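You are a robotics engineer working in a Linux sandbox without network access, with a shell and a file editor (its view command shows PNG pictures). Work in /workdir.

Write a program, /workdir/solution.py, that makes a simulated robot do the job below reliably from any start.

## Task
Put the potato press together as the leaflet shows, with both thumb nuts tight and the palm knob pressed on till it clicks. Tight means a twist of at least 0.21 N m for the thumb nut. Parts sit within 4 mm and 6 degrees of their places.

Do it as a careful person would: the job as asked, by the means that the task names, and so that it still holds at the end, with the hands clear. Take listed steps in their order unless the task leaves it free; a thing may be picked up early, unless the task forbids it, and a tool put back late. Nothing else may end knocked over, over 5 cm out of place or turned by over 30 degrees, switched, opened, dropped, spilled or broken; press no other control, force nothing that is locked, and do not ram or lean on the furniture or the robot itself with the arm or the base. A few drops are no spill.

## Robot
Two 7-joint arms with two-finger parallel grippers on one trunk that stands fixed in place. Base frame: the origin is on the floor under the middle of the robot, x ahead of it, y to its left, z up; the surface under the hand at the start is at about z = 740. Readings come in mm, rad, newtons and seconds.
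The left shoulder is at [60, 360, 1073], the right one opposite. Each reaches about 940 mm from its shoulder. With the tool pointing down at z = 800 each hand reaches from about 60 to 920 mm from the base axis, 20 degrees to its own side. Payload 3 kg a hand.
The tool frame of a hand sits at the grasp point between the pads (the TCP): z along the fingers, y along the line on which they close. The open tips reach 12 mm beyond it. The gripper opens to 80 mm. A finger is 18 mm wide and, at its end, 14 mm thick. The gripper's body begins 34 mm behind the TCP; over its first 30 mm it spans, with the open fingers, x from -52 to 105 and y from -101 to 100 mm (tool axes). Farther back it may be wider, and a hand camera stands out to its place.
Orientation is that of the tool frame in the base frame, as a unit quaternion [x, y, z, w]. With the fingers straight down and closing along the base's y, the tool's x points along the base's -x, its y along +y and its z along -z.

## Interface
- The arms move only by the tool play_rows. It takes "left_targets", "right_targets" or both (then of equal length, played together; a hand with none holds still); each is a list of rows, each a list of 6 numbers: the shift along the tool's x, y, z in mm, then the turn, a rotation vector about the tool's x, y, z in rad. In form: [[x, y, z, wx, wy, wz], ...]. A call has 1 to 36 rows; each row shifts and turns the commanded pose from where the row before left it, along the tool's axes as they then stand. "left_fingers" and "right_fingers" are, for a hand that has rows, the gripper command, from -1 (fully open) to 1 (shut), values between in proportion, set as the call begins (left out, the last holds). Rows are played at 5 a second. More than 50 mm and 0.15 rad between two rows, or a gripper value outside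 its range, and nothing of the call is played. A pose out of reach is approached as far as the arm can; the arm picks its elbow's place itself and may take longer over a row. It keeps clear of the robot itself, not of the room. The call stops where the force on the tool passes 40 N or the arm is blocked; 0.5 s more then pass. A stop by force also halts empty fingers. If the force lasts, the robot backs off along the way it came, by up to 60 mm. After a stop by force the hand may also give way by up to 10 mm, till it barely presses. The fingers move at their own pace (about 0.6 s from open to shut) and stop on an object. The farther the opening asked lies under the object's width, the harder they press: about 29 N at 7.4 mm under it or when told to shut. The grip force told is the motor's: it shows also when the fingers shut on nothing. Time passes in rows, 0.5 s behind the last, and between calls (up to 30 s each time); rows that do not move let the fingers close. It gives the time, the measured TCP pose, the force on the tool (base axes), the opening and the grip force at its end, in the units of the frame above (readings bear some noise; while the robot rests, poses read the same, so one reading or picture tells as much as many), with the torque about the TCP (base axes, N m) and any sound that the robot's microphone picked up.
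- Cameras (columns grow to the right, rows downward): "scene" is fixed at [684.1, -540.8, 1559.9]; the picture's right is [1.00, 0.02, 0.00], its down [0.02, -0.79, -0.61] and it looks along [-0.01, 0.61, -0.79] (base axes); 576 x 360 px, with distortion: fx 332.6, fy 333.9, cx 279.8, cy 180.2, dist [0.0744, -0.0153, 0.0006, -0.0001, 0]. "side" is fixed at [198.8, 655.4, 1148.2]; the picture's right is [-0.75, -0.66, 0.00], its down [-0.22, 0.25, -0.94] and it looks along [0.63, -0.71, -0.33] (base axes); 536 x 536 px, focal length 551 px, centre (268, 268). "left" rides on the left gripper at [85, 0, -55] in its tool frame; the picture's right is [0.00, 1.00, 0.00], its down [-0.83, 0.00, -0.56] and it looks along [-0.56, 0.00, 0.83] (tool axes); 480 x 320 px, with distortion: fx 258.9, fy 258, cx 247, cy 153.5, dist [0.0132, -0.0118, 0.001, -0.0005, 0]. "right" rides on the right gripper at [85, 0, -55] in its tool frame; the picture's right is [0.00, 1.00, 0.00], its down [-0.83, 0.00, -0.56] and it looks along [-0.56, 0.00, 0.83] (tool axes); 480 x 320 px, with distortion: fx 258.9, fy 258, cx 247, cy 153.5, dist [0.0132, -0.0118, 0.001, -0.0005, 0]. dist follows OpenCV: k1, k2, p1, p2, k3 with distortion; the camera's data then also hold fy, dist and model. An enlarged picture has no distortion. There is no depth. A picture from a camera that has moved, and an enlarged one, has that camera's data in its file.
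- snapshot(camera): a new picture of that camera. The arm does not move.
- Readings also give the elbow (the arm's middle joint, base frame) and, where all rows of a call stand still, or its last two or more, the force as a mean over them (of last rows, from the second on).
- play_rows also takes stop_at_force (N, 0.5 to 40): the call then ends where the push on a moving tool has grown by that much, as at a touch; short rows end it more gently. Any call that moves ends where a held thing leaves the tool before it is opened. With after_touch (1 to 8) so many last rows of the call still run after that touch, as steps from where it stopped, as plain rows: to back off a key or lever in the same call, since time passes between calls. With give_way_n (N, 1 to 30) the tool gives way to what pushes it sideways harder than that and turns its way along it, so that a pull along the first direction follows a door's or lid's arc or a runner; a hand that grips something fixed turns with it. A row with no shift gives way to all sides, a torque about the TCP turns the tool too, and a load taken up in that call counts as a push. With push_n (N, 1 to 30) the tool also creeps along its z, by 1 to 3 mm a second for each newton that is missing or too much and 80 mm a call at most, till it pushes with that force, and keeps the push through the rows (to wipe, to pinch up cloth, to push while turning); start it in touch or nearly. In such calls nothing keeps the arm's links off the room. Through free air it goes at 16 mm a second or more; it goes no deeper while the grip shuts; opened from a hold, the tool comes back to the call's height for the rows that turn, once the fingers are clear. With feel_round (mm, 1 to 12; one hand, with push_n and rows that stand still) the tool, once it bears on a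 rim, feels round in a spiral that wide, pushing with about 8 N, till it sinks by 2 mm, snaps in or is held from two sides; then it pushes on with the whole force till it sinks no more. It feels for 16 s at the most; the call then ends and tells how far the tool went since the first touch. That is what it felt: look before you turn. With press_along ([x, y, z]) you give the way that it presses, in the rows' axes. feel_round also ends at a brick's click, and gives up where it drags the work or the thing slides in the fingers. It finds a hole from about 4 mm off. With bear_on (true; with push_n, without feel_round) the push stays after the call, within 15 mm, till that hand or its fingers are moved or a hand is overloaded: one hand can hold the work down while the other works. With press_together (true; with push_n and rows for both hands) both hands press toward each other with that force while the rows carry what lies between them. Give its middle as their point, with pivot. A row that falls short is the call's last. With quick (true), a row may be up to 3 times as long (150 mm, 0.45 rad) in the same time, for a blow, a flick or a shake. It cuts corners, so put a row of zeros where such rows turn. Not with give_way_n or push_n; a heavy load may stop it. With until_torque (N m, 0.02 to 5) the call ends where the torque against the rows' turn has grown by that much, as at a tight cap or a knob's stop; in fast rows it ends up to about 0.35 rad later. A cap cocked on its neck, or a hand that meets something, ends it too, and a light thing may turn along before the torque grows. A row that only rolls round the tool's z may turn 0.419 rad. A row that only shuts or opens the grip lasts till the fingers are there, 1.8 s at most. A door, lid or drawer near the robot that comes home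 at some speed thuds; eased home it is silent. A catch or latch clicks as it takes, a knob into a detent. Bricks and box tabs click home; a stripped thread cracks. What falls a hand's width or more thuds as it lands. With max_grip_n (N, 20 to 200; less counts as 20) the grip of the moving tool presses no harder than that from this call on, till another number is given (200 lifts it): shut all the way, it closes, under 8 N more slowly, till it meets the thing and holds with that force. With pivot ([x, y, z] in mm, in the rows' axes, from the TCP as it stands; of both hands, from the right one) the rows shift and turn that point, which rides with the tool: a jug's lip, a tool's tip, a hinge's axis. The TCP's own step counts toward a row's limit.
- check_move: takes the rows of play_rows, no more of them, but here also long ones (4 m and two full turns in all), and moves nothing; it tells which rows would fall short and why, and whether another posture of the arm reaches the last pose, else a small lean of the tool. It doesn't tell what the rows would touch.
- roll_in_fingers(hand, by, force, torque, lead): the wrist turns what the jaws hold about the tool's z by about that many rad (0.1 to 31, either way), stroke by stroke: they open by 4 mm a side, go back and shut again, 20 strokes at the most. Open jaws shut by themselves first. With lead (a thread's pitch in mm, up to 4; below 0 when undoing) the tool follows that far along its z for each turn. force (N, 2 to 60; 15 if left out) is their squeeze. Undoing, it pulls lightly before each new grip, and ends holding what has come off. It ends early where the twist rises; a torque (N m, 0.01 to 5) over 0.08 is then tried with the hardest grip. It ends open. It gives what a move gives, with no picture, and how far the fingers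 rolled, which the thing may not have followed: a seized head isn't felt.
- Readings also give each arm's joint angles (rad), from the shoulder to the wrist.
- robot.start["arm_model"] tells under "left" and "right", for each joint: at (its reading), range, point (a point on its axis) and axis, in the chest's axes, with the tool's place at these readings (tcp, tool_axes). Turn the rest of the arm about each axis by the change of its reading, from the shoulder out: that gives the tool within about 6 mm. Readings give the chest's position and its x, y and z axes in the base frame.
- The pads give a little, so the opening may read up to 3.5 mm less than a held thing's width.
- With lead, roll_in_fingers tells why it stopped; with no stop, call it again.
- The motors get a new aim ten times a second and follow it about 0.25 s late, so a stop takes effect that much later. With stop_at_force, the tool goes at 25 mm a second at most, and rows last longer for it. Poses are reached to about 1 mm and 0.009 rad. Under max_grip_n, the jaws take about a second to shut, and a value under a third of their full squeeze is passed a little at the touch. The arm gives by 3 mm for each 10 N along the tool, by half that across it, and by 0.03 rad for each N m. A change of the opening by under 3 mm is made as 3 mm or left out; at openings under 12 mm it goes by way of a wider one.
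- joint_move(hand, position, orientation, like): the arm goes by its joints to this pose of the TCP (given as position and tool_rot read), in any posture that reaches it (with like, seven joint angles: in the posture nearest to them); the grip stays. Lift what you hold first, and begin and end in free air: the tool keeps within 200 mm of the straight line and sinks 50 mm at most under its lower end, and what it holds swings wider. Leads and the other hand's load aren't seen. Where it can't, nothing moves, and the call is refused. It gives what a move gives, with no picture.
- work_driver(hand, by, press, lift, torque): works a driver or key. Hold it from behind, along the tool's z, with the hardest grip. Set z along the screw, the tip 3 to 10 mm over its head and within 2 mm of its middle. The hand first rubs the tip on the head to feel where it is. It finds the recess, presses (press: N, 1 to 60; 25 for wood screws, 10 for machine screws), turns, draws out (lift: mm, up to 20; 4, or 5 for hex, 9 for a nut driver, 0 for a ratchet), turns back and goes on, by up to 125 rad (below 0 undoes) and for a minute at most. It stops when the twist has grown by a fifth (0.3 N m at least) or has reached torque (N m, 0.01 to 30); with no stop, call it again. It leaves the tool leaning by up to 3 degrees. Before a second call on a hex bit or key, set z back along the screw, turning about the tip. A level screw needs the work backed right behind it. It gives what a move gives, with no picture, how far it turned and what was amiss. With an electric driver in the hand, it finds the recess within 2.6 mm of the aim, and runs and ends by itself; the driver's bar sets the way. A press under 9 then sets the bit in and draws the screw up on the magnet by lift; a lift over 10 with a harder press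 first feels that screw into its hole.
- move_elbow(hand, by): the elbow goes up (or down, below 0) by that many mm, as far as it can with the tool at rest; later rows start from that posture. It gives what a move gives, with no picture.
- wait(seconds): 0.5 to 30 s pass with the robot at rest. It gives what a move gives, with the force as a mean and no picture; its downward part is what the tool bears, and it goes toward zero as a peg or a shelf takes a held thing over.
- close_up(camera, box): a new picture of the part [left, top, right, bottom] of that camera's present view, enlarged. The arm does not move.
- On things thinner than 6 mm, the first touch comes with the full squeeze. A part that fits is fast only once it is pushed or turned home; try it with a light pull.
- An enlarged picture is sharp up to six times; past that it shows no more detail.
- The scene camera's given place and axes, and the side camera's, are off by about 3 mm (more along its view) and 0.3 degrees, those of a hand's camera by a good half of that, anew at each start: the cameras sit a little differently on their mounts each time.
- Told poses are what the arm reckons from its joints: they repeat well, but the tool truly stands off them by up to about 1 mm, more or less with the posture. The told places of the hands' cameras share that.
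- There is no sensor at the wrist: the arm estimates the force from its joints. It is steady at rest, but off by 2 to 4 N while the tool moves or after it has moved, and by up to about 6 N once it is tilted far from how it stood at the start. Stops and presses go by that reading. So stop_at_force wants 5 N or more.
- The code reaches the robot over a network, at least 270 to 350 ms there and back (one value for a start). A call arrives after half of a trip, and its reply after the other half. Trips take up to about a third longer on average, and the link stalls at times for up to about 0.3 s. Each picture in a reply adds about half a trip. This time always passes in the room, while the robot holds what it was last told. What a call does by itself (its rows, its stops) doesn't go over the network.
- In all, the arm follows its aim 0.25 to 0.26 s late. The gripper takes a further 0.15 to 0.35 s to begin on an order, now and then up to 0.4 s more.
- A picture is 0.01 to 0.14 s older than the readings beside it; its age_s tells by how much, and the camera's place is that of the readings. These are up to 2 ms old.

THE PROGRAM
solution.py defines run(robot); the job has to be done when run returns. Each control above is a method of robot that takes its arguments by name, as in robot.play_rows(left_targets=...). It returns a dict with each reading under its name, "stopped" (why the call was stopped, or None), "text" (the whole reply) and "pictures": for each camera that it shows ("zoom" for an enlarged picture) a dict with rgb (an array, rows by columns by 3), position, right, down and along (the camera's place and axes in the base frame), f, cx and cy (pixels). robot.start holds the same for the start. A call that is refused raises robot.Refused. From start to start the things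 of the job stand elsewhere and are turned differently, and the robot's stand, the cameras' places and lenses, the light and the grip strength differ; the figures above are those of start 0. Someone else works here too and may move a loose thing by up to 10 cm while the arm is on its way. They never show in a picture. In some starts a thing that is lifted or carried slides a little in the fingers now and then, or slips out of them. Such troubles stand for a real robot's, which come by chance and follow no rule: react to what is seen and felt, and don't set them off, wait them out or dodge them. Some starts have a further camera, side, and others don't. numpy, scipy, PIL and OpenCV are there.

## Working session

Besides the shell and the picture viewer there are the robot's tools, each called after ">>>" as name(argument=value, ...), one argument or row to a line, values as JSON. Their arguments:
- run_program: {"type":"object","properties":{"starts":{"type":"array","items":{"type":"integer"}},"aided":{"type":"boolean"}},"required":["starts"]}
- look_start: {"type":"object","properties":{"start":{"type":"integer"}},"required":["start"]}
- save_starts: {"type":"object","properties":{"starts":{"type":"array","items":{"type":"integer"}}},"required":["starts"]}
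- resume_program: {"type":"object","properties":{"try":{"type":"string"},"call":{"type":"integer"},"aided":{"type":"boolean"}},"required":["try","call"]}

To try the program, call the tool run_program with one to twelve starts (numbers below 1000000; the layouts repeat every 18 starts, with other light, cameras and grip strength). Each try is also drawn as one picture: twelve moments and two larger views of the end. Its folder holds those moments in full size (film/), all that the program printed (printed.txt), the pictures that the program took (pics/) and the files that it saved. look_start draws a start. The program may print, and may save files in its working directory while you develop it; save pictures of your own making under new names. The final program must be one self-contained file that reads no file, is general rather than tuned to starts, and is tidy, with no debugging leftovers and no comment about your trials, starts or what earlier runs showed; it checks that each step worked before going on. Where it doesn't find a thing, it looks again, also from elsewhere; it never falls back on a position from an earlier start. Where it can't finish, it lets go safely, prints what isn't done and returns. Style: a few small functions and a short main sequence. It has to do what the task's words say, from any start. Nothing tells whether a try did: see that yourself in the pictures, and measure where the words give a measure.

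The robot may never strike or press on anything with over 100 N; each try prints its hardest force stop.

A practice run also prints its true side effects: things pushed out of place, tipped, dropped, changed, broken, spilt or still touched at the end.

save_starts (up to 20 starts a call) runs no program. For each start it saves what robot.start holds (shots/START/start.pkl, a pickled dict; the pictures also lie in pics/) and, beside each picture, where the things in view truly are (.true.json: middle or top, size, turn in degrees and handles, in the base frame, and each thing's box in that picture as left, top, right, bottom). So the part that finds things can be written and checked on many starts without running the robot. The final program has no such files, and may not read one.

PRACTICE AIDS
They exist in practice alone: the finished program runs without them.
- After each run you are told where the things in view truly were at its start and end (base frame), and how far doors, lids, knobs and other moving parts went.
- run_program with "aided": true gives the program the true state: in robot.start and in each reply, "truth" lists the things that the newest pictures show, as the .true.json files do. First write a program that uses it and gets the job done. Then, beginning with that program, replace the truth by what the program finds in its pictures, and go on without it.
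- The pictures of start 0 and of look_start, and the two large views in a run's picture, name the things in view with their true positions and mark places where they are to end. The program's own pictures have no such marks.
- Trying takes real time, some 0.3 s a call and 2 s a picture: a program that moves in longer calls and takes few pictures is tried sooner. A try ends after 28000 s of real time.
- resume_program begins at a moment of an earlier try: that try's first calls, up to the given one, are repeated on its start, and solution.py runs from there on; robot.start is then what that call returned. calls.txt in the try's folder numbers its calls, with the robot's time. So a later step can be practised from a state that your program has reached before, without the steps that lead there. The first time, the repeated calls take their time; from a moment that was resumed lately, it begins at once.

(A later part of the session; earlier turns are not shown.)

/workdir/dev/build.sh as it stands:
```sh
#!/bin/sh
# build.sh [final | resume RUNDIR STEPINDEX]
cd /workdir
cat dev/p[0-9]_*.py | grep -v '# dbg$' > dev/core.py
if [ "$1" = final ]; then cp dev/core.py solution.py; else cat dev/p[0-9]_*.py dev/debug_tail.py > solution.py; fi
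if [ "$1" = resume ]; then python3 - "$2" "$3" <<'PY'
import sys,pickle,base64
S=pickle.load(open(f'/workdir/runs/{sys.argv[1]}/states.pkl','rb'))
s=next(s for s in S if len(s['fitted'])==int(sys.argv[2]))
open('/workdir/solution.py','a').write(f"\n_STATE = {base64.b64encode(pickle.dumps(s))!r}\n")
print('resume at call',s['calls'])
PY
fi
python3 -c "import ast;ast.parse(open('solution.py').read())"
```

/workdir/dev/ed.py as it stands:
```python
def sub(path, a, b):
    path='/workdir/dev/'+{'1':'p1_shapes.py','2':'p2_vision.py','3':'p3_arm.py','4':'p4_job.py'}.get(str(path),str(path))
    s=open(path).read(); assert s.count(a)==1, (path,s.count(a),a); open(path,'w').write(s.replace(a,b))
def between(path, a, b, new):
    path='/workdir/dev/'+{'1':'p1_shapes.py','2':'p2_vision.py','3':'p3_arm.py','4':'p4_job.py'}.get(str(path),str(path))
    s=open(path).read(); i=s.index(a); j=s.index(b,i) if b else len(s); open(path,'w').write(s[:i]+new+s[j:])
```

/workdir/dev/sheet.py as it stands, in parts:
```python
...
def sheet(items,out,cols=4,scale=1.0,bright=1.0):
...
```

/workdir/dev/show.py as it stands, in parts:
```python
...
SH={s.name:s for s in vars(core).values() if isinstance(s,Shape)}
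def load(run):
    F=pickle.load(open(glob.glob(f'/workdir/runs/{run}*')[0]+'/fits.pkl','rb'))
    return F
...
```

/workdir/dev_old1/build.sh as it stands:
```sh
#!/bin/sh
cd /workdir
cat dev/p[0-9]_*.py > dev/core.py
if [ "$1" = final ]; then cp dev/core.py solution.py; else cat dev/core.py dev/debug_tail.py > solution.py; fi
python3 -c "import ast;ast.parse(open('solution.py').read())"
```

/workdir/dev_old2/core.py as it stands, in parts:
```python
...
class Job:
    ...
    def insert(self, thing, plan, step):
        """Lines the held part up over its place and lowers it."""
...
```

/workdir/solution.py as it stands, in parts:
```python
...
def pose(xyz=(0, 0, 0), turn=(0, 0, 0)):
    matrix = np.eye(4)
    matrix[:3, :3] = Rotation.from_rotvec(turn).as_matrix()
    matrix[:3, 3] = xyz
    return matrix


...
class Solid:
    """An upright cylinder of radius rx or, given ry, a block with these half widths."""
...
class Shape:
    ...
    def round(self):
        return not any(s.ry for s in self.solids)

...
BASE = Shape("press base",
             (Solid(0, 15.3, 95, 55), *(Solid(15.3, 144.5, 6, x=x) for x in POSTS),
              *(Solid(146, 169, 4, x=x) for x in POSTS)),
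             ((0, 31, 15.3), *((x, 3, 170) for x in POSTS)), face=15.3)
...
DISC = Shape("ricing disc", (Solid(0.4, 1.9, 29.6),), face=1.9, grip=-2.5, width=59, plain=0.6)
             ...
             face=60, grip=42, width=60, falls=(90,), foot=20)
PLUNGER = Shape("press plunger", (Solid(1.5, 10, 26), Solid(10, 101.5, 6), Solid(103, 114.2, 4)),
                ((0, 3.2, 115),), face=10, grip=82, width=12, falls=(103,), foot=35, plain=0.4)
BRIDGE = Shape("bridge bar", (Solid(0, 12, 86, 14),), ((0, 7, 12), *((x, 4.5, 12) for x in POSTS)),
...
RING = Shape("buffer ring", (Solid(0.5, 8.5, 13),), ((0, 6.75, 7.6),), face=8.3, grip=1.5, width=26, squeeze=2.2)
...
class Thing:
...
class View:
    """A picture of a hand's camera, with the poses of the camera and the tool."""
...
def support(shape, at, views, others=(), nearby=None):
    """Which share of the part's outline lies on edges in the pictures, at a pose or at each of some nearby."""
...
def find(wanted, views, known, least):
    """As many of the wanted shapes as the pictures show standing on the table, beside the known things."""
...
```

```bash
cd /workdir && cp -r dev dev_old7 && cd dev && python3 - <<'E'
from ed import *
sub(1,'''(Solid(1.5, 10, 26), Solid(10, 101.5, 6), Solid(103, 114.2, 4)),
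                ((0, 3.2, 115),), face=10,''','''(Solid(0, 11.8, 26.2), Solid(12, 103.6, 6), Solid(102, 114, 4)),
                ((0, 2.9, 115.1),), face=11.8,''')
E
cd .. && dev/build.sh final && grep -n -A1 '^PLUNGER' solution.py && cat > dev/pl_find.py <<'E'
import sys,pickle,glob,os
sys.path.insert(0,'/workdir/dev')
from show import *
for d in sorted(glob.glob('/workdir/runs/031_*')):
    if not os.path.exists(d+'/kept.pkl'): continue
    K=pickle.load(open(d+'/kept.pkl','rb')); S=pickle.load(open(d+'/states.pkl','rb'))[0]
    V=[View(*v) for v in K[0][2]]
    known=[Thing(BASE,S['base'])]+[Thing(SH[n],p) for n,p in S['loose'] if n not in('press plunger','ricing disc','buffer ring','disc rest')]
    old=[p for n,p in S['loose'] if n=='press plunger'][0]
    f=find([PLUNGER,RING,DISC],V,known,0.4)
    print(d[-7:],old[:2,3].round(1),[(t.shape.name,t.pose[:2,3].round(1),round(float(support(t.shape,t.pose,V,known)),2)) for t in f if t.shape is PLUNGER])
E
python3 dev/pl_find.py; awk 'length>120' solution.py; grep -n -i 'dbg\|_true\|_extra\|print' solution.py; wc -l solution.py
```

```text
120:PLUNGER = Shape("press plunger", (Solid(0, 11.8, 26.2), Solid(12, 103.6, 6), Solid(102, 114, 4)),
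121-                ((0, 2.9, 115.1),), face=11.8, grip=82, width=12, falls=(103,), foot=35, plain=0.4)
start79 [597.1 393.1] [('press plunger', array([597.2, 393.5]), 0.73)]
start80 [628.2 336.4] [('press plunger', array([628.1, 336.6]), 0.64)]
start81 [590.4 225.1] [('press plunger', array([590.4, 225.3]), 0.73)]
start82 [581.6 167.6] [('press plunger', array([581.6, 167.7]), 0.73)]
start83 [593.1 348.4] [('press plunger', array([593. , 348.6]), 0.72)]
start84 [824.1 338.4] [('press plunger', array([823.9, 338.3]), 0.66)]
start85 [639.3 104.2] [('press plunger', array([639.3, 104.2]), 0.71)]
start86 [708.3 147.7] [('press plunger', array([708.3, 147.8]), 0.69)]
start87 [578.4 214.5] [('press plunger', array([578.4, 214.4]), 0.73)]
start94 [524.7 214. ] [('press plunger', array([524.7, 213.8]), 0.76)]
1383:                print(trouble)
1396:    print(f"Not fitted: {', '.join(left)}." if left else "The potato press is put together.")
1396 solution.py
```

>>> run_program(
  starts=[98,99,100,101,102,103,104,105,106,130],
  aided=false,
)

```text
start 98: the program ran to its end; ended at 1075 s after 343 calls; force stops 0; side effects: none; picture: runs/036_start98/film.png
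truly, at the start (base frame, mm): press base middle [764.0, -27.0, 825.0], turned -92.0 degrees; mash cup middle [766.0, 339.0, 759.0], turned 117.0 degrees; spacer sleeve middle [734.0, 237.0, 761.0], turned 115.0 degrees; spacer sleeve middle [634.0, 201.0, 761.0], turned -72.0 degrees; hopper cradle middle [632.0, 36.0, 746.0], turned -98.0 degrees; ricing disc middle [575.0, 251.0, 761.0], turned -89.0 degrees; hopper tube middle [862.0, 306.0, 770.0], turned -168.0 degrees; press plunger middle [628.0, 337.0, 797.0], turned -87.0 degrees; bridge bar middle [533.0, -26.0, 746.0], turned 83.0 degrees; buffer ring middle [587.0, -101.0, 744.0], turned -91.0 degrees; thumb nut middle [660.0, -337.0, 747.0], turned -149.0 degrees; thumb nut middle [548.0, -309.0, 747.0], turned -109.0 degrees; palm knob middle [745.0, 143.0, 752.0], turned -91.0 degrees; disc rest middle [575.0, 251.0, 750.0], turned -89.0 degrees; rack rod middle [695.0, 413.0, 762.0], turned 0.0 degrees; rack rod middle [695.0, 446.0, 762.0], turned 0.0 degrees
truly, at the end (base frame, mm): press base middle [764.0, -27.0, 825.0], turned -92.0 degrees; mash cup middle [764.0, -27.0, 769.0], turned 65.0 degrees; spacer sleeve middle [766.0, 43.0, 777.0], turned 105.0 degrees; spacer sleeve middle [761.0, -97.0, 777.0], turned -95.0 degrees; hopper cradle middle [764.0, -27.0, 804.0], turned -92.0 degrees; ricing disc middle [763.0, -27.0, 802.0], turned -115.0 degrees; hopper tube middle [763.0, -26.0, 834.0], turned 136.0 degrees; press plunger middle [763.0, -26.0, 861.0], turned -113.0 degrees; bridge bar middle [764.0, -26.0, 892.0], turned 88.0 degrees; buffer ring middle [763.0, -27.0, 902.0], turned -92.0 degrees; thumb nut middle [766.0, 43.0, 905.0], turned -124.0 degrees; thumb nut middle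 [761.0, -97.0, 905.0], turned 108.0 degrees; palm knob middle [763.0, -26.0, 921.0], turned -103.0 degrees; disc rest middle [575.0, 251.0, 750.0], turned -89.0 degrees; rack rod middle [695.0, 413.0, 762.0], turned 0.0 degrees; rack rod middle [695.0, 446.0, 762.0], turned 0.0 degrees
The potato press is put together.

start 99: the program ran to its end; ended at 1028 s after 332 calls; force stops 0; side effects: none; picture: runs/036_start99/film.png
truly, at the start (base frame, mm): press base middle [721.0, -20.0, 825.0], turned -85.0 degrees; mash cup middle [729.0, 153.0, 759.0], turned -72.0 degrees; spacer sleeve middle [854.0, 277.0, 761.0], turned -160.0 degrees; spacer sleeve middle [510.0, 234.0, 761.0], turned -104.0 degrees; hopper cradle middle [568.0, 4.0, 746.0], turned 98.0 degrees; ricing disc middle [673.0, 253.0, 761.0], turned -95.0 degrees; hopper tube middle [761.0, 321.0, 770.0], turned 77.0 degrees; press plunger middle [590.0, 225.0, 797.0], turned -26.0 degrees; bridge bar middle [558.0, -279.0, 746.0], turned 100.0 degrees; buffer ring middle [802.0, -207.0, 744.0], turned 103.0 degrees; thumb nut middle [757.0, -264.0, 747.0], turned -97.0 degrees; thumb nut middle [681.0, -280.0, 747.0], turned 23.0 degrees; palm knob middle [569.0, -132.0, 752.0], turned -135.0 degrees; disc rest middle [673.0, 253.0, 750.0], turned -95.0 degrees; rack rod middle [695.0, 413.0, 762.0], turned 0.0 degrees; rack rod middle [695.0, 446.0, 762.0], turned 0.0 degrees
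truly, at the end (base frame, mm): press base middle [721.0, -19.0, 825.0], turned -85.0 degrees; mash cup middle [721.0, -20.0, 769.0], turned -77.0 degrees; spacer sleeve middle [714.0, 50.0, 777.0], turned 179.0 degrees; spacer sleeve middle [727.0, -90.0, 777.0], turned -97.0 degrees; hopper cradle middle [720.0, -19.0, 804.0], turned 95.0 degrees; ricing disc middle [720.0, -20.0, 802.0], turned -130.0 degrees; hopper tube middle [721.0, -20.0, 833.0], turned 47.0 degrees; press plunger middle [720.0, -21.0, 861.0], turned -40.0 degrees; bridge bar middle [721.0, -20.0, 892.0], turned 96.0 degrees; buffer ring middle [720.0, -20.0, 902.0], turned 152.0 degrees; thumb nut middle [714.0, 50.0, 905.0], turned -104.0 degrees; thumb nut middle [727.0, -89.0, 905.0], turned 16.0 degrees; palm knob middle [720.0, -21.0, 920.0], turned -134.0 degrees; rack rod middle [695.0, 413.0, 762.0], turned 0.0 degrees; rack rod middle [695.0, 446.0, 762.0], turned 0.0 degrees; rack rod middle [695.0, 479.0, 762.0], turned 0.0 degrees
The potato press is put together.

start 100: the program ran to its end; ended at 1148 s after 364 calls; force stops 0; side effects: none; picture: runs/036_start100/film.png
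truly, at the start (base frame, mm): press base middle [760.0, -7.0, 825.0], turned -95.0 degrees; mash cup middle [684.0, 145.0, 759.0], turned 6.0 degrees; spacer sleeve middle [660.0, -62.0, 761.0], turned -79.0 degrees; spacer sleeve middle [833.0, 309.0, 761.0], turned -176.0 degrees; hopper cradle middle [581.0, 9.0, 746.0], turned 98.0 degrees; ricing disc middle [697.0, 231.0, 761.0], turned -94.0 degrees; hopper tube middle [742.0, 337.0, 770.0], turned 138.0 degrees; press plunger middle [581.0, 168.0, 797.0], turned 54.0 degrees; bridge bar middle [573.0, -203.0, 746.0], turned -175.0 degrees; buffer ring middle [641.0, -138.0, 744.0], turned 64.0 degrees; thumb nut middle [571.0, -295.0, 747.0], turned -97.0 degrees; thumb nut middle [910.0, -314.0, 747.0], turned -102.0 degrees; palm knob middle [733.0, -272.0, 752.0], turned 176.0 degrees; disc rest middle [697.0, 231.0, 750.0], turned -94.0 degrees; rack rod middle [695.0, 413.0, 762.0], turned 0.0 degrees; rack rod middle [695.0, 446.0, 762.0], turned 0.0 degrees
truly, at the end (base frame, mm): press base middle [760.0, -7.0, 825.0], turned -95.0 degrees; mash cup middle [760.0, -6.0, 769.0], turned 1.0 degrees; spacer sleeve middle [753.0, -76.0, 777.0], turned -80.0 degrees; spacer sleeve middle [766.0, 63.0, 777.0], turned 162.0 degrees; hopper cradle middle [760.0, -7.0, 804.0], turned 85.0 degrees; ricing disc middle [760.0, -7.0, 802.0], turned -85.0 degrees; hopper tube middle [761.0, -7.0, 833.0], turned 94.0 degrees; press plunger middle [761.0, -7.0, 861.0], turned 35.0 degrees; bridge bar middle [760.0, -6.0, 892.0], turned -95.0 degrees; buffer ring middle [761.0, -6.0, 902.0], turned 72.0 degrees; thumb nut middle [753.0, -76.0, 905.0], turned -100.0 degrees; thumb nut middle [766.0, 63.0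, 905.0], turned -87.0 degrees; palm knob middle [761.0, -7.0, 920.0], turned -158.0 degrees; rack rod middle [695.0, 413.0, 762.0], turned 0.0 degrees; rack rod middle [695.0, 446.0, 762.0], turned 0.0 degrees; rack rod middle [695.0, 479.0, 762.0], turned 0.0 degrees
the spacer sleeve is not where it was
The potato press is put together.

start 101: the program ran to its end; ended at 3599 s after 965 calls; force stops 0; side effects: none; picture: runs/036_start101/film.png
truly, at the start (base frame, mm): press base middle [751.0, 30.0, 825.0], turned -93.0 degrees; mash cup middle [693.0, 206.0, 759.0], turned 57.0 degrees; spacer sleeve middle [568.0, 260.0, 761.0], turned -127.0 degrees; spacer sleeve middle [605.0, 119.0, 761.0], turned 171.0 degrees; hopper cradle middle [629.0, -14.0, 746.0], turned 92.0 degrees; ricing disc middle [571.0, 189.0, 761.0], turned -77.0 degrees; hopper tube middle [765.0, 320.0, 770.0], turned 5.0 degrees; press plunger middle [593.0, 348.0, 797.0], turned 156.0 degrees; bridge bar middle [551.0, 30.0, 746.0], turned -90.0 degrees; buffer ring middle [769.0, -279.0, 744.0], turned 22.0 degrees; thumb nut middle [699.0, -153.0, 747.0], turned 163.0 degrees; thumb nut middle [530.0, -98.0, 747.0], turned -157.0 degrees; palm knob middle [633.0, -233.0, 752.0], turned -26.0 degrees; disc rest middle [571.0, 189.0, 750.0], turned -77.0 degrees
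truly, at the end (base frame, mm): press base middle [751.0, 30.0, 825.0], turned -93.0 degrees; mash cup middle [752.0, 29.0, 769.0], turned 65.0 degrees; spacer sleeve middle [754.0, 99.0, 777.0], turned -163.0 degrees; spacer sleeve middle [747.0, -41.0, 777.0], turned 148.0 degrees; hopper cradle middle [751.0, 29.0, 804.0], turned 87.0 degrees; ricing disc middle [751.0, 30.0, 802.0], turned -86.0 degrees; hopper tube middle [751.0, 30.0, 833.0], turned -33.0 degrees; press plunger middle [760.0, 4.0, 875.0], turned 173.0 degrees; bridge bar middle [551.0, 30.0, 746.0], turned -90.0 degrees; buffer ring middle [769.0, -279.0, 744.0], turned 22.0 degrees; thumb nut middle [699.0, -153.0, 747.0], turned 163.0 degrees; thumb nut middle [530.0, -98.0, 747.0], turned -157.0 degrees; palm knob middle [633.0, -233.0, 752.0], turned -26.0 degrees; rack rod middle [695.0, 463.0, 762.0], turned 0.0 degrees; rack rod middle [695.0, 496.0, 762.0], turned 0.0 degrees; disc rest middle [571.0, 189.0, 750.0], turned -77.0 degrees
the spacer sleeve is not where it was
the press plunger is not in the hand
the press plunger is not to be seen
the press plunger is not to be seen
the press plunger is not to be seen
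the press plunger is not to be seen
the press plunger is not to be seen
the press plunger is not to be seen
the press plunger is not to be seen
the press plunger is not to be seen
the press plunger is not to be seen
Not fitted: press plunger, bridge bar, thumb nut, thumb nut, buffer ring, palm knob.

start 102: the program ran to its end; ended at 1136 s after 369 calls; force stops 0; side effects: none; picture: runs/036_start102/film.png
truly, at the start (base frame, mm): press base middle [765.0, -20.0, 825.0], turned -90.0 degrees; mash cup middle [757.0, 140.0, 759.0], turned -99.0 degrees; spacer sleeve middle [524.0, 201.0, 761.0], turned -43.0 degrees; spacer sleeve middle [578.0, 343.0, 761.0], turned 10.0 degrees; hopper cradle middle [605.0, 14.0, 746.0], turned -123.0 degrees; ricing disc middle [609.0, 247.0, 761.0], turned -94.0 degrees; hopper tube middle [912.0, 257.0, 770.0], turned 103.0 degrees; press plunger middle [824.0, 338.0, 797.0], turned -45.0 degrees; bridge bar middle [533.0, -181.0, 746.0], turned -102.0 degrees; buffer ring middle [718.0, -193.0, 744.0], turned 70.0 degrees; thumb nut middle [541.0, -306.0, 747.0], turned 51.0 degrees; thumb nut middle [742.0, -249.0, 747.0], turned -23.0 degrees; palm knob middle [636.0, -156.0, 752.0], turned -8.0 degrees; disc rest middle [609.0, 247.0, 750.0], turned -94.0 degrees; rack rod middle [695.0, 413.0, 762.0], turned 0.0 degrees; rack rod middle [695.0, 446.0, 762.0], turned 0.0 degrees
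truly, at the end (base frame, mm): press base middle [765.0, -20.0, 825.0], turned -90.0 degrees; mash cup middle [765.0, -19.0, 769.0], turned -120.0 degrees; spacer sleeve middle [764.0, -90.0, 777.0], turned -76.0 degrees; spacer sleeve middle [765.0, 50.0, 777.0], turned -3.0 degrees; hopper cradle middle [765.0, -19.0, 804.0], turned -90.0 degrees; ricing disc middle [765.0, -19.0, 802.0], turned -128.0 degrees; hopper tube middle [764.0, -19.0, 833.0], turned 53.0 degrees; press plunger middle [763.0, -20.0, 861.0], turned -76.0 degrees; bridge bar middle [764.0, -20.0, 892.0], turned -90.0 degrees; buffer ring middle [764.0, -20.0, 902.0], turned 97.0 degrees; thumb nut middle [765.0, -90.0, 905.0], turned 47.0 degrees; thumb nut middle [765.0, 50.0, 905.0], turned 58.0 degrees; palm knob middle [763.0, -20.0, 921.0], turned -1.0 degrees; rack rod middle [695.0, 413.0, 762.0], turned 0.0 degrees; disc rest middle [609.0, 247.0, 750.0], turned -94.0 degrees; rack rod middle [695.0, 446.0, 762.0], turned 0.0 degrees
the left arm was stopped: stopped in row 11 (left hand): the held thing left the tool; the commanded pose is now the measured one
The potato press is put together.

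start 103: the program ran to its end; ended at 1174 s after 405 calls; force stops 0; side effects: none; picture: runs/036_start103/film.png
truly, at the start (base frame, mm): press base middle [767.0, -14.0, 825.0], turned -91.0 degrees; mash cup middle [746.0, 147.0, 759.0], turned 8.0 degrees; spacer sleeve middle [612.0, 364.0, 761.0], turned 134.0 degrees; spacer sleeve middle [635.0, 312.0, 761.0], turned 4.0 degrees; hopper cradle middle [633.0, -95.0, 746.0], turned -90.0 degrees; ricing disc middle [644.0, 244.0, 761.0], turned -98.0 degrees; hopper tube middle [805.0, 297.0, 770.0], turned -159.0 degrees; press plunger middle [639.0, 104.0, 797.0], turned 133.0 degrees; bridge bar middle [540.0, 88.0, 746.0], turned -102.0 degrees; buffer ring middle [552.0, -73.0, 744.0], turned 128.0 degrees; thumb nut middle [713.0, -249.0, 747.0], turned -140.0 degrees; thumb nut middle [656.0, -253.0, 747.0], turned 19.0 degrees; palm knob middle [552.0, -269.0, 752.0], turned 16.0 degrees; disc rest middle [644.0, 244.0, 750.0], turned -98.0 degrees; rack rod middle [695.0, 413.0, 762.0], turned 0.0 degrees; rack rod middle [695.0, 446.0, 762.0], turned 0.0 degrees
truly, at the end (base frame, mm): press base middle [767.0, -14.0, 825.0], turned -91.0 degrees; mash cup middle [767.0, -15.0, 769.0], turned -38.0 degrees; spacer sleeve middle [765.0, -84.0, 777.0], turned 128.0 degrees; spacer sleeve middle [767.0, 56.0, 777.0], turned 14.0 degrees; hopper cradle middle [767.0, -14.0, 804.0], turned -91.0 degrees; ricing disc middle [766.0, -14.0, 802.0], turned -135.0 degrees; hopper tube middle [767.0, -15.0, 833.0], turned 159.0 degrees; press plunger middle [766.0, -15.0, 861.0], turned 123.0 degrees; bridge bar middle [767.0, -14.0, 892.0], turned -91.0 degrees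; buffer ring middle [767.0, -15.0, 902.0], turned 121.0 degrees; thumb nut middle [766.0, -84.0, 905.0], turned -147.0 degrees; thumb nut middle [768.0, 56.0, 905.0], turned 39.0 degrees; palm knob middle [766.0, -15.0, 920.0], turned 31.0 degrees; rack rod middle [695.0, 413.0, 762.0], turned 0.0 degrees; rack rod middle [695.0, 446.0, 762.0], turned 0.0 degrees; rack rod middle [695.0, 479.0, 762.0], turned 0.0 degrees
the left arm was stopped: stopped in row 5 (left hand): the held thing left the tool; the commanded pose is now the measured one
the left arm was stopped: stopped in row 8 (left hand): the held thing left the tool; the commanded pose is now the measured one
The potato press is put together.

start 104: the program ran to its end; ended at 1141 s after 368 calls; force stops 0; side effects: none; picture: runs/036_start104/film.png
truly, at the start (base frame, mm): press base middle [765.0, -5.0, 825.0], turned -89.0 degrees; mash cup middle [853.0, 247.0, 759.0], turned 4.0 degrees; spacer sleeve middle [607.0, 98.0, 761.0], turned -118.0 degrees; spacer sleeve middle [558.0, 177.0, 761.0], turned -150.0 degrees; hopper cradle middle [644.0, -22.0, 746.0], turned -92.0 degrees; ricing disc middle [665.0, 248.0, 761.0], turned -86.0 degrees; hopper tube middle [663.0, 329.0, 770.0], turned -100.0 degrees; press plunger middle [709.0, 147.0, 797.0], turned -125.0 degrees; bridge bar middle [554.0, -1.0, 746.0], turned 85.0 degrees; buffer ring middle [764.0, -352.0, 744.0], turned -135.0 degrees; thumb nut middle [521.0, -191.0, 747.0], turned -30.0 degrees; thumb nut middle [731.0, -270.0, 747.0], turned 69.0 degrees; palm knob middle [667.0, -234.0, 752.0], turned 120.0 degrees; disc rest middle [665.0, 248.0, 750.0], turned -86.0 degrees; rack rod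 middle [695.0, 413.0, 762.0], turned 0.0 degrees; rack rod middle [695.0, 446.0, 762.0], turned 0.0 degrees
truly, at the end (base frame, mm): press base middle [765.0, -5.0, 825.0], turned -88.0 degrees; mash cup middle [765.0, -5.0, 769.0], turned -24.0 degrees; spacer sleeve middle [763.0, 65.0, 777.0], turned -155.0 degrees; spacer sleeve middle [767.0, -75.0, 777.0], turned -174.0 degrees; hopper cradle middle [765.0, -5.0, 804.0], turned -88.0 degrees; ricing disc middle [765.0, -4.0, 802.0], turned 150.0 degrees; hopper tube middle [765.0, -4.0, 833.0], turned -139.0 degrees; press plunger middle [765.0, -5.0, 861.0], turned -144.0 degrees; bridge bar middle [765.0, -5.0, 892.0], turned 91.0 degrees; buffer ring middle [765.0, -5.0, 902.0], turned -110.0 degrees; thumb nut middle [767.0, -75.0, 905.0], turned -52.0 degrees; thumb nut middle [763.0, 65.0, 905.0], turned 106.0 degrees; palm knob middle [765.0, -5.0, 920.0], turned 137.0 degrees; rack rod middle [695.0, 413.0, 762.0], turned 0.0 degrees; rack rod middle [695.0, 446.0, 762.0], turned 0.0 degrees; rack rod middle [695.0, 479.0, 762.0], turned 0.0 degrees
the mash cup is not where it was
The potato press is put together.

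start 105: the program ran to its end; ended at 1054 s after 330 calls; force stops 0; side effects: none; picture: runs/036_start105/film.png
truly, at the start (base frame, mm): press base middle [746.0, -4.0, 825.0], turned -91.0 degrees; mash cup middle [756.0, 157.0, 759.0], turned -89.0 degrees; spacer sleeve middle [612.0, 108.0, 761.0], turned -6.0 degrees; spacer sleeve middle [542.0, 132.0, 761.0], turned 103.0 degrees; hopper cradle middle [637.0, -20.0, 746.0], turned -90.0 degrees; ricing disc middle [666.0, 280.0, 761.0], turned -85.0 degrees; hopper tube middle [776.0, 338.0, 770.0], turned 139.0 degrees; press plunger middle [578.0, 214.0, 797.0], turned 134.0 degrees; bridge bar middle [549.0, -69.0, 746.0], turned -104.0 degrees; buffer ring middle [548.0, -236.0, 744.0], turned 76.0 degrees; thumb nut middle [716.0, -346.0, 747.0], turned -44.0 degrees; thumb nut middle [781.0, -278.0, 747.0], turned 69.0 degrees; palm knob middle [773.0, -205.0, 752.0], turned 112.0 degrees; disc rest middle [666.0, 280.0, 750.0], turned -85.0 degrees; rack rod middle [695.0, 413.0, 762.0], turned 0.0 degrees; rack rod middle [695.0, 446.0, 762.0], turned 0.0 degrees
truly, at the end (base frame, mm): press base middle [746.0, -4.0, 825.0], turned -91.0 degrees; mash cup middle [746.0, -3.0, 769.0], turned -105.0 degrees; spacer sleeve middle [748.0, 66.0, 777.0], turned -6.0 degrees; spacer sleeve middle [745.0, -74.0, 777.0], turned 71.0 degrees; hopper cradle middle [746.0, -3.0, 804.0], turned -91.0 degrees; ricing disc middle [746.0, -4.0, 802.0], turned -110.0 degrees; hopper tube middle [745.0, -3.0, 833.0], turned 98.0 degrees; press plunger middle [746.0, -4.0, 861.0], turned 123.0 degrees; bridge bar middle [746.0, -3.0, 892.0], turned -91.0 degrees; buffer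 ring middle [746.0, -3.0, 903.0], turned 85.0 degrees; thumb nut middle [745.0, -74.0, 906.0], turned 15.0 degrees; thumb nut middle [747.0, 66.0, 905.0], turned 59.0 degrees; palm knob middle [746.0, -4.0, 920.0], turned 116.0 degrees; rack rod middle [695.0, 413.0, 762.0], turned 0.0 degrees; rack rod middle [695.0, 446.0, 762.0], turned 0.0 degrees; rack rod middle [695.0, 479.0, 762.0], turned 0.0 degrees
The potato press is put together.

start 106: the program ran to its end; ended at 1012 s after 326 calls; force stops 0; side effects: none; picture: runs/036_start106/film.png
truly, at the start (base frame, mm): press base middle [750.0, 0.0, 825.0], turned -88.0 degrees; mash cup middle [543.0, 268.0, 759.0], turned 161.0 degrees; spacer sleeve middle [589.0, 179.0, 761.0], turned -8.0 degrees; spacer sleeve middle [726.0, 148.0, 761.0], turned 90.0 degrees; hopper cradle middle [619.0, -17.0, 746.0], turned -92.0 degrees; ricing disc middle [690.0, 235.0, 761.0], turned -94.0 degrees; hopper tube middle [789.0, 330.0, 770.0], turned -137.0 degrees; press plunger middle [646.0, 137.0, 797.0], turned -95.0 degrees; bridge bar middle [543.0, 40.0, 746.0], turned -94.0 degrees; buffer ring middle [719.0, -233.0, 744.0], turned -75.0 degrees; thumb nut middle [629.0, -173.0, 747.0], turned 160.0 degrees; thumb nut middle [711.0, -341.0, 747.0], turned 80.0 degrees; palm knob middle [827.0, -303.0, 752.0], turned -98.0 degrees; disc rest middle [690.0, 235.0, 750.0], turned -94.0 degrees; rack rod middle [695.0, 413.0, 762.0], turned 0.0 degrees; rack rod middle [695.0, 446.0, 762.0], turned 0.0 degrees
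truly, at the end (base frame, mm): press base middle [750.0, 1.0, 825.0], turned -88.0 degrees; mash cup middle [750.0, 1.0, 769.0], turned 133.0 degrees; spacer sleeve middle [753.0, -69.0, 777.0], turned 28.0 degrees; spacer sleeve middle [748.0, 71.0, 777.0], turned 87.0 degrees; hopper cradle middle [750.0, 2.0, 804.0], turned -88.0 degrees; ricing disc middle [750.0, 2.0, 802.0], turned -147.0 degrees; hopper tube middle [750.0, 2.0, 833.0], turned -175.0 degrees; press plunger middle [750.0, 0.0, 861.0], turned -103.0 degrees; bridge bar middle [751.0, 1.0, 892.0], turned -88.0 degrees; buffer ring middle [750.0, 0.0, 902.0], turned -66.0 degrees; thumb nut middle [748.0, 71.0, 905.0], turned 163.0 degrees; thumb nut middle [753.0, -69.0, 905.0], turned 85.0 degrees; palm knob middle [750.0, 0.0, 920.0], turned -70.0 degrees; rack rod middle [695.0, 413.0, 762.0], turned 0.0 degrees; rack rod middle [695.0, 446.0, 762.0], turned 0.0 degrees; rack rod middle [695.0, 479.0, 762.0], turned 0.0 degrees
The potato press is put together.

start 130: the program ran to its end; ended at 1025 s after 341 calls; force stops 0; side effects: none; picture: runs/036_start130/film.png
truly, at the start (base frame, mm): press base middle [696.0, 67.0, 825.0], turned 176.0 degrees; mash cup middle [595.0, 428.0, 759.0], turned 165.0 degrees; spacer sleeve middle [620.0, 163.0, 761.0], turned -26.0 degrees; spacer sleeve middle [716.0, 165.0, 761.0], turned -118.0 degrees; hopper cradle middle [664.0, -103.0, 746.0], turned 0.0 degrees; ricing disc middle [559.0, 330.0, 761.0], turned -113.0 degrees; hopper tube middle [707.0, 270.0, 770.0], turned 172.0 degrees; press plunger middle [524.0, 214.0, 797.0], turned -17.0 degrees; bridge bar middle [536.0, 60.0, 746.0], turned -96.0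 degrees; buffer ring middle [720.0, -182.0, 744.0], turned 5.0 degrees; thumb nut middle [794.0, -209.0, 747.0], turned 29.0 degrees; thumb nut middle [659.0, -255.0, 747.0], turned 40.0 degrees; palm knob middle [552.0, -202.0, 752.0], turned 70.0 degrees; disc rest middle [559.0, 330.0, 750.0], turned -113.0 degrees; rack rod middle [695.0, 513.0, 762.0], turned 0.0 degrees; rack rod middle [695.0, 546.0, 762.0], turned 0.0 degrees
truly, at the end (base frame, mm): press base middle [695.0, 68.0, 825.0], turned 175.0 degrees; mash cup middle [696.0, 68.0, 769.0], turned 121.0 degrees; spacer sleeve middle [625.0, 73.0, 777.0], turned 9.0 degrees; spacer sleeve middle [766.0, 62.0, 777.0], turned -123.0 degrees; hopper cradle middle [696.0, 68.0, 804.0], turned -5.0 degrees; ricing disc middle [696.0, 69.0, 802.0], turned -113.0 degrees; hopper tube middle [696.0, 68.0, 833.0], turned 158.0 degrees; press plunger middle [695.0, 69.0, 861.0], turned -27.0 degrees; bridge bar middle [695.0, 68.0, 892.0], turned 175.0 degrees; buffer ring middle [695.0, 69.0, 902.0], turned 27.0 degrees; thumb nut middle [626.0, 73.0, 905.0], turned 30.0 degrees; thumb nut middle [765.0, 62.0, 905.0], turned 72.0 degrees; palm knob middle [695.0, 69.0, 920.0], turned 93.0 degrees; disc rest middle [559.0, 330.0, 750.0], turned -113.0 degrees; rack rod middle [695.0, 513.0, 762.0], turned 0.0 degrees; rack rod middle [695.0, 546.0, 762.0], turned 0.0 degrees
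The potato press is put together.
```

```bash
cd /workdir && cp solution.py final_b.py && ls runs/036_start101 runs/036_start101/film; ls runs/036_start101/pics | wc -l; head -c 600 runs/036_start101/calls.txt; echo; wc -l runs/036_start101/calls.txt
```

```text
runs/036_start101:
calls.txt
film
film.png
pics
printed.txt
solution.py

runs/036_start101/film:
00_0s.png
01_59s.png
02_164s.png
03_270s.png
04_435s.png
05_735s.png
06_1143s.png
07_1463s.png
08_1829s.png
09_2260s.png
10_2961s.png
11_3599s.png
816
1 1.6 s joint_move
2 4.9 s play_rows
3 5.2 s snapshot
4 8.9 s play_rows
5 9.2 s snapshot
6 13.3 s play_rows
7 13.6 s snapshot
8 17.2 s play_rows
9 17.6 s snapshot
10 25.9 s play_rows
11 26.4 s snapshot
12 31.8 s play_rows
13 32.1 s snapshot
14 37.6 s play_rows
15 37.9 s snapshot
16 40.1 s play_rows
17 43.3 s joint_move
18 46.5 s play_rows
19 46.9 s snapshot
20 50.5 s play_rows
21 50.8 s snapshot
22 54.9 s play_rows
23 55.2 s snapshot
24 58.8 s play_rows
25 59.1 s snapshot
26 65.6 s play_rows
27 65.9 s snapshot
28 71.3 s play_rows
29 71.7 s snapshot
30 77.2 s play_rows
31 77.5 s snapshot
32 109
965 runs/036_start101/calls.txt
```

View /workdir/runs/036_start101/film.png

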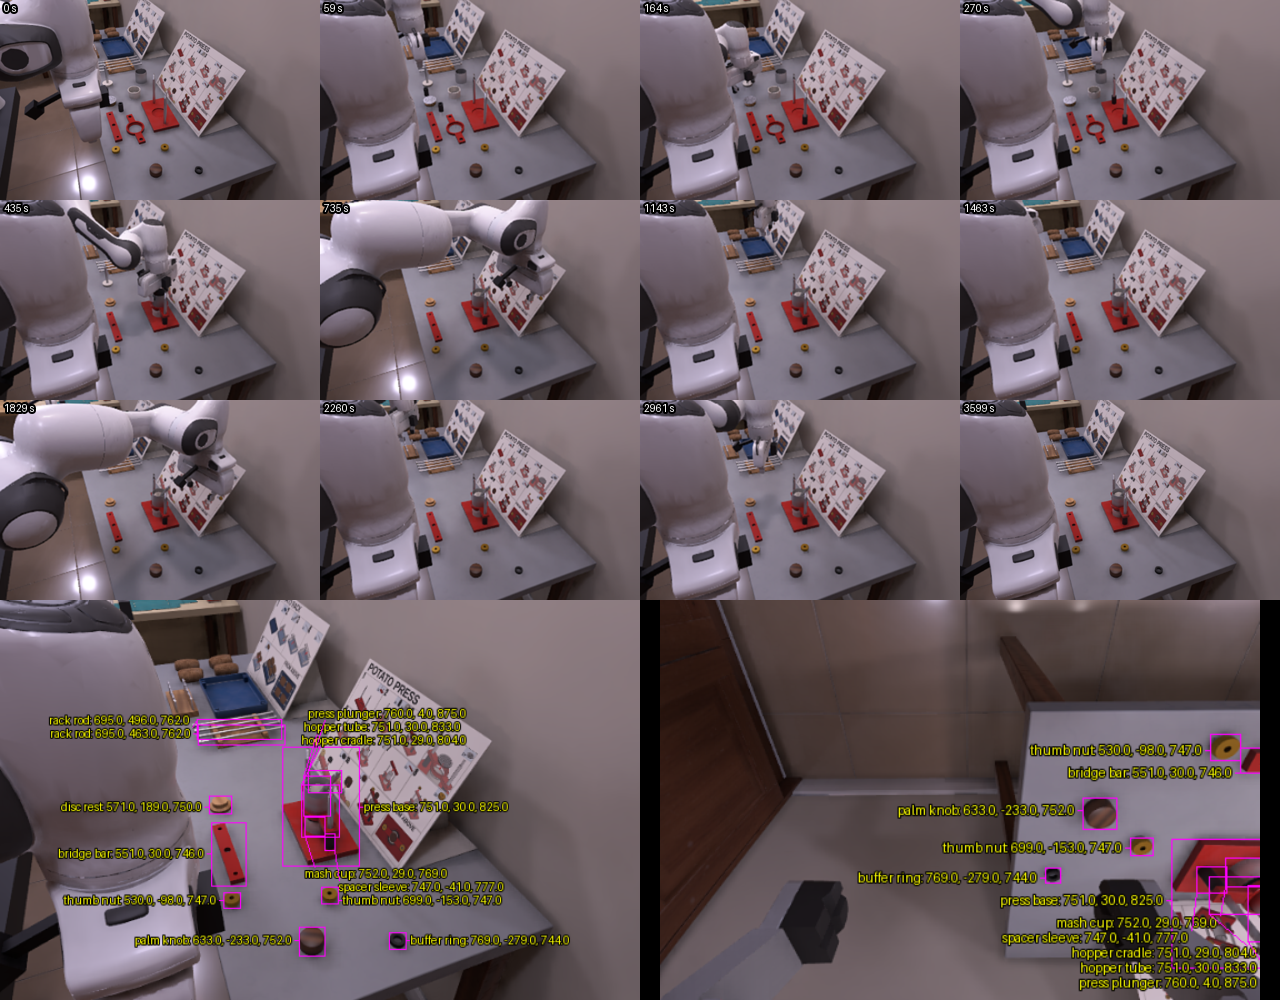

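View /workdir/runs/036_start105/film.png

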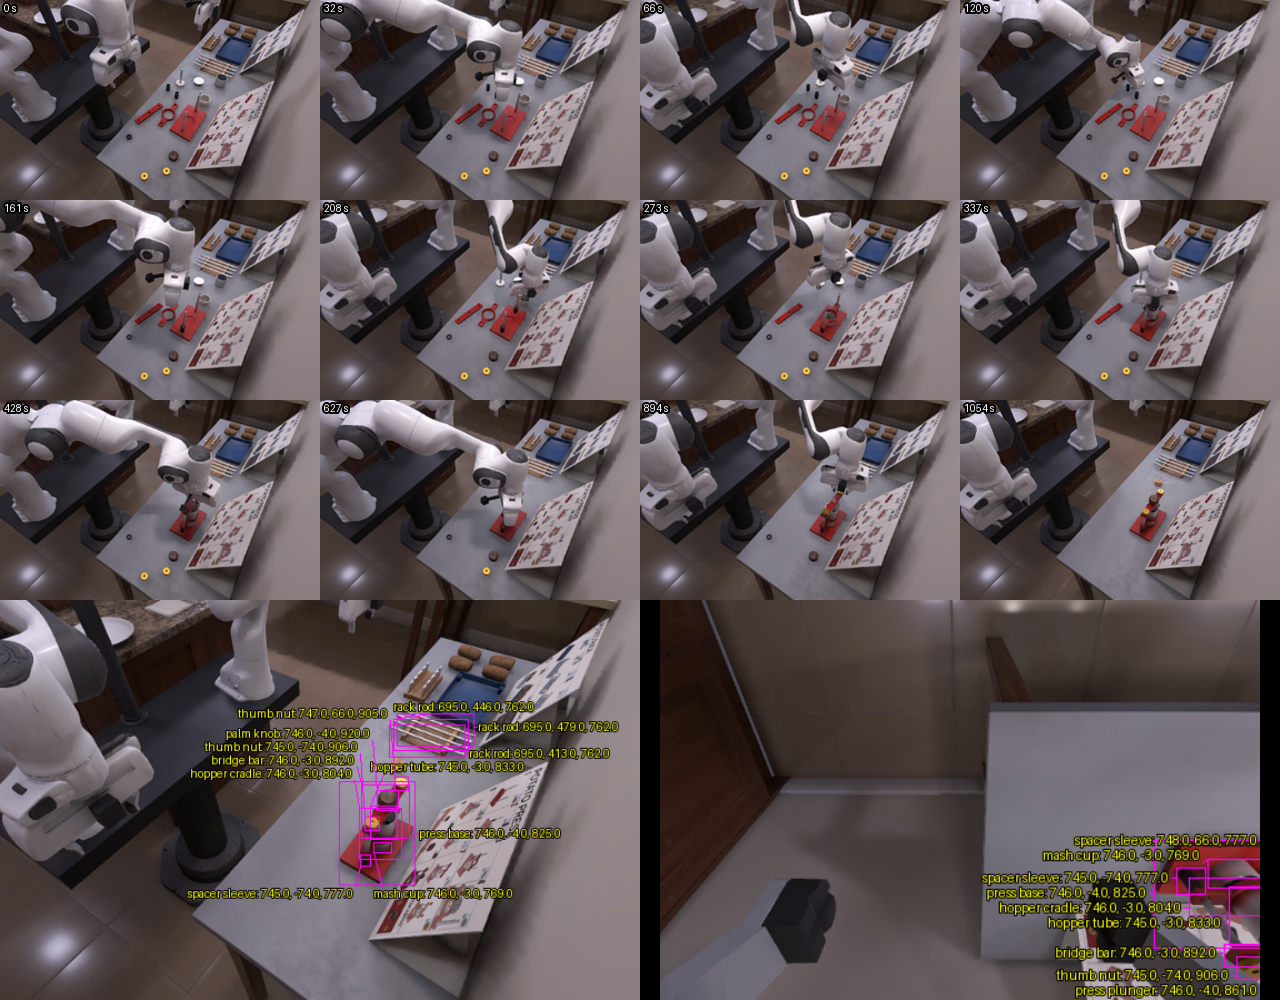

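```bash
cd /workdir && sed -n 165,235p runs/036_start101/calls.txt | tr '\n' ';'; echo; ls runs/036_start101/pics | grep png | sed -n 85,135p | tr '\n' ' '; cat dev/sheet.py
```

```text
165 412.2 s close_up;166 413.9 s play_rows;167 416.0 s play_rows;168 418.2 s play_rows;169 418.6 s close_up;170 424.1 s play_rows;171 425.6 s play_rows;172 425.9 s close_up;173 426.4 s snapshot;174 427.0 s close_up;175 428.6 s play_rows;176 430.2 s play_rows;177 431.7 s play_rows;178 433.4 s play_rows;179 435.5 s play_rows;180 437.3 s play_rows;181 441.2 s play_rows;182 441.5 s close_up;183 450.0 s play_rows;184 450.4 s close_up;185 452.6 s play_rows;186 455.3 s play_rows;187 457.4 s play_rows;188 457.7 s close_up;189 463.6 s play_rows;190 465.1 s play_rows;191 466.7 s play_rows;192 469.4 s play_rows;193 470.6 s play_rows;194 473.9 s joint_move;195 477.2 s play_rows;196 477.5 s snapshot;197 481.2 s play_rows;198 481.5 s snapshot;199 485.5 s play_rows;200 485.9 s snapshot;201 489.5 s play_rows;202 489.9 s snapshot;203 492.1 s joint_move;204 495.9 s play_rows;205 496.2 s snapshot;206 499.9 s play_rows;207 500.2 s snapshot;208 504.2 s play_rows;209 504.5 s snapshot;210 508.1 s play_rows;211 508.4 s snapshot;212 512.2 s play_rows;213 512.6 s close_up;214 517.6 s play_rows;215 518.0 s close_up;216 525.7 s play_rows;217 526.0 s close_up;218 557.6 s play_rows;219 560.5 s joint_move;220 566.2 s play_rows;221 566.6 s close_up;222 571.6 s play_rows;223 572.0 s close_up;224 579.7 s play_rows;225 580.0 s close_up;226 611.7 s play_rows;227 615.8 s joint_move;228 620.9 s play_rows;229 621.2 s close_up;230 626.2 s play_rows;231 626.5 s close_up;232 634.1 s play_rows;233 634.5 s close_up;234 640.5 s play_rows;235 640.9 s close_up;
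233_right.png 235_right.png 238_right.png 241_left.png 243_left.png 245_left.png 247_left.png 249_zoom.png 252_zoom.png 254_zoom.png 259_zoom.png 261_zoom.png 263_zoom.png 268_zoom.png 270_zoom.png 272_zoom.png 274_zoom.png 277_zoom.png 279_zoom.png 283_zoom.png 285_zoom.png 287_zoom.png 290_zoom.png 292_zoom.png 294_zoom.png 297_zoom.png 299_zoom.png 301_zoom.png 303_zoom.png 305_zoom.png 307_zoom.png 312_right.png 314_right.png 316_right.png 318_right.png 321_left.png 323_left.png 325_left.png 327_left.png 330_zoom.png 332_zoom.png 334_zoom.png 337_zoom.png 339_zoom.png 341_zoom.png 346_zoom.png 348_zoom.png 350_zoom.png 352_zoom.png 354_zoom.png 356_zoom.png import sys,pickle,cv2,numpy as np
def sheet(items,out,cols=4,scale=1.0,bright=1.0):
    ims=[]
    for tag,im in items:
        im=np.clip(im.astype(np.float32)*bright,0,255).astype(np.uint8)
        im=cv2.resize(im,(int(480*scale),int(320*scale)),interpolation=cv2.INTER_CUBIC).copy()
        cv2.putText(im,tag,(3,14),0,0.45,(0,255,0),1); ims.append(im)
    while len(ims)%cols: ims.append(np.zeros_like(ims[0]))
    cv2.imwrite(out,np.vstack([np.hstack(ims[i:i+cols]) for i in range(0,len(ims),cols)])[...,::-1])
```

```bash
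cd /workdir && python3 - <<'E'
import sys,glob; sys.path.insert(0,'dev')
from sheet import *
fs=sorted(glob.glob('runs/036_start101/pics/*.png'))
print([f.split('/')[-1][:-4] for f in fs if 180<=int(f.split('/')[-1].split('_')[0])<=222])
sel=[f for f in fs if int(f.split('/')[-1].split('_')[0]) in (184,188,213,215,217,209)]
sheet([(f.split('/')[-1],cv2.imread(f)[...,::-1]) for f in sel],'pics/a.png',3,1.0,1.4)
E
```

```text
['183_zoom', '184_left', '185_zoom', '195_zoom', '198_zoom', '202_zoom', '205_zoom', '206_left', '207_zoom', '216_zoom', '218_zoom', '222_zoom']
```

View /workdir/pics/a.png

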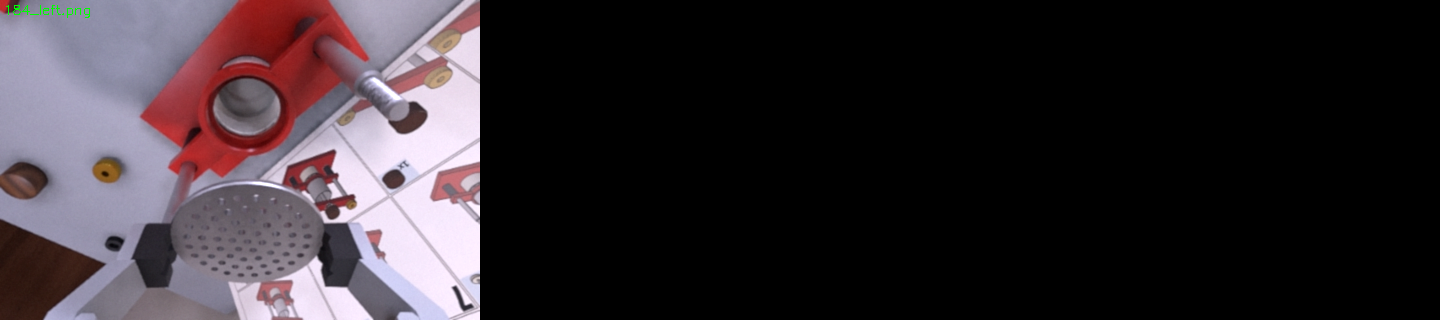

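```bash
cd /workdir && python3 - <<'E'
import sys,glob; sys.path.insert(0,'dev')
from sheet import *
fs=sorted(glob.glob('runs/036_start101/pics/*.png'))
sel=[f for f in fs if int(f.split('/')[-1].split('_')[0]) in (218,222,247,249,252,254)]
sheet([(f.split('/')[-1],cv2.imread(f)[...,::-1]) for f in sel],'pics/a.png',3,1.0,1.4)
E
```

```text
(no output)
```

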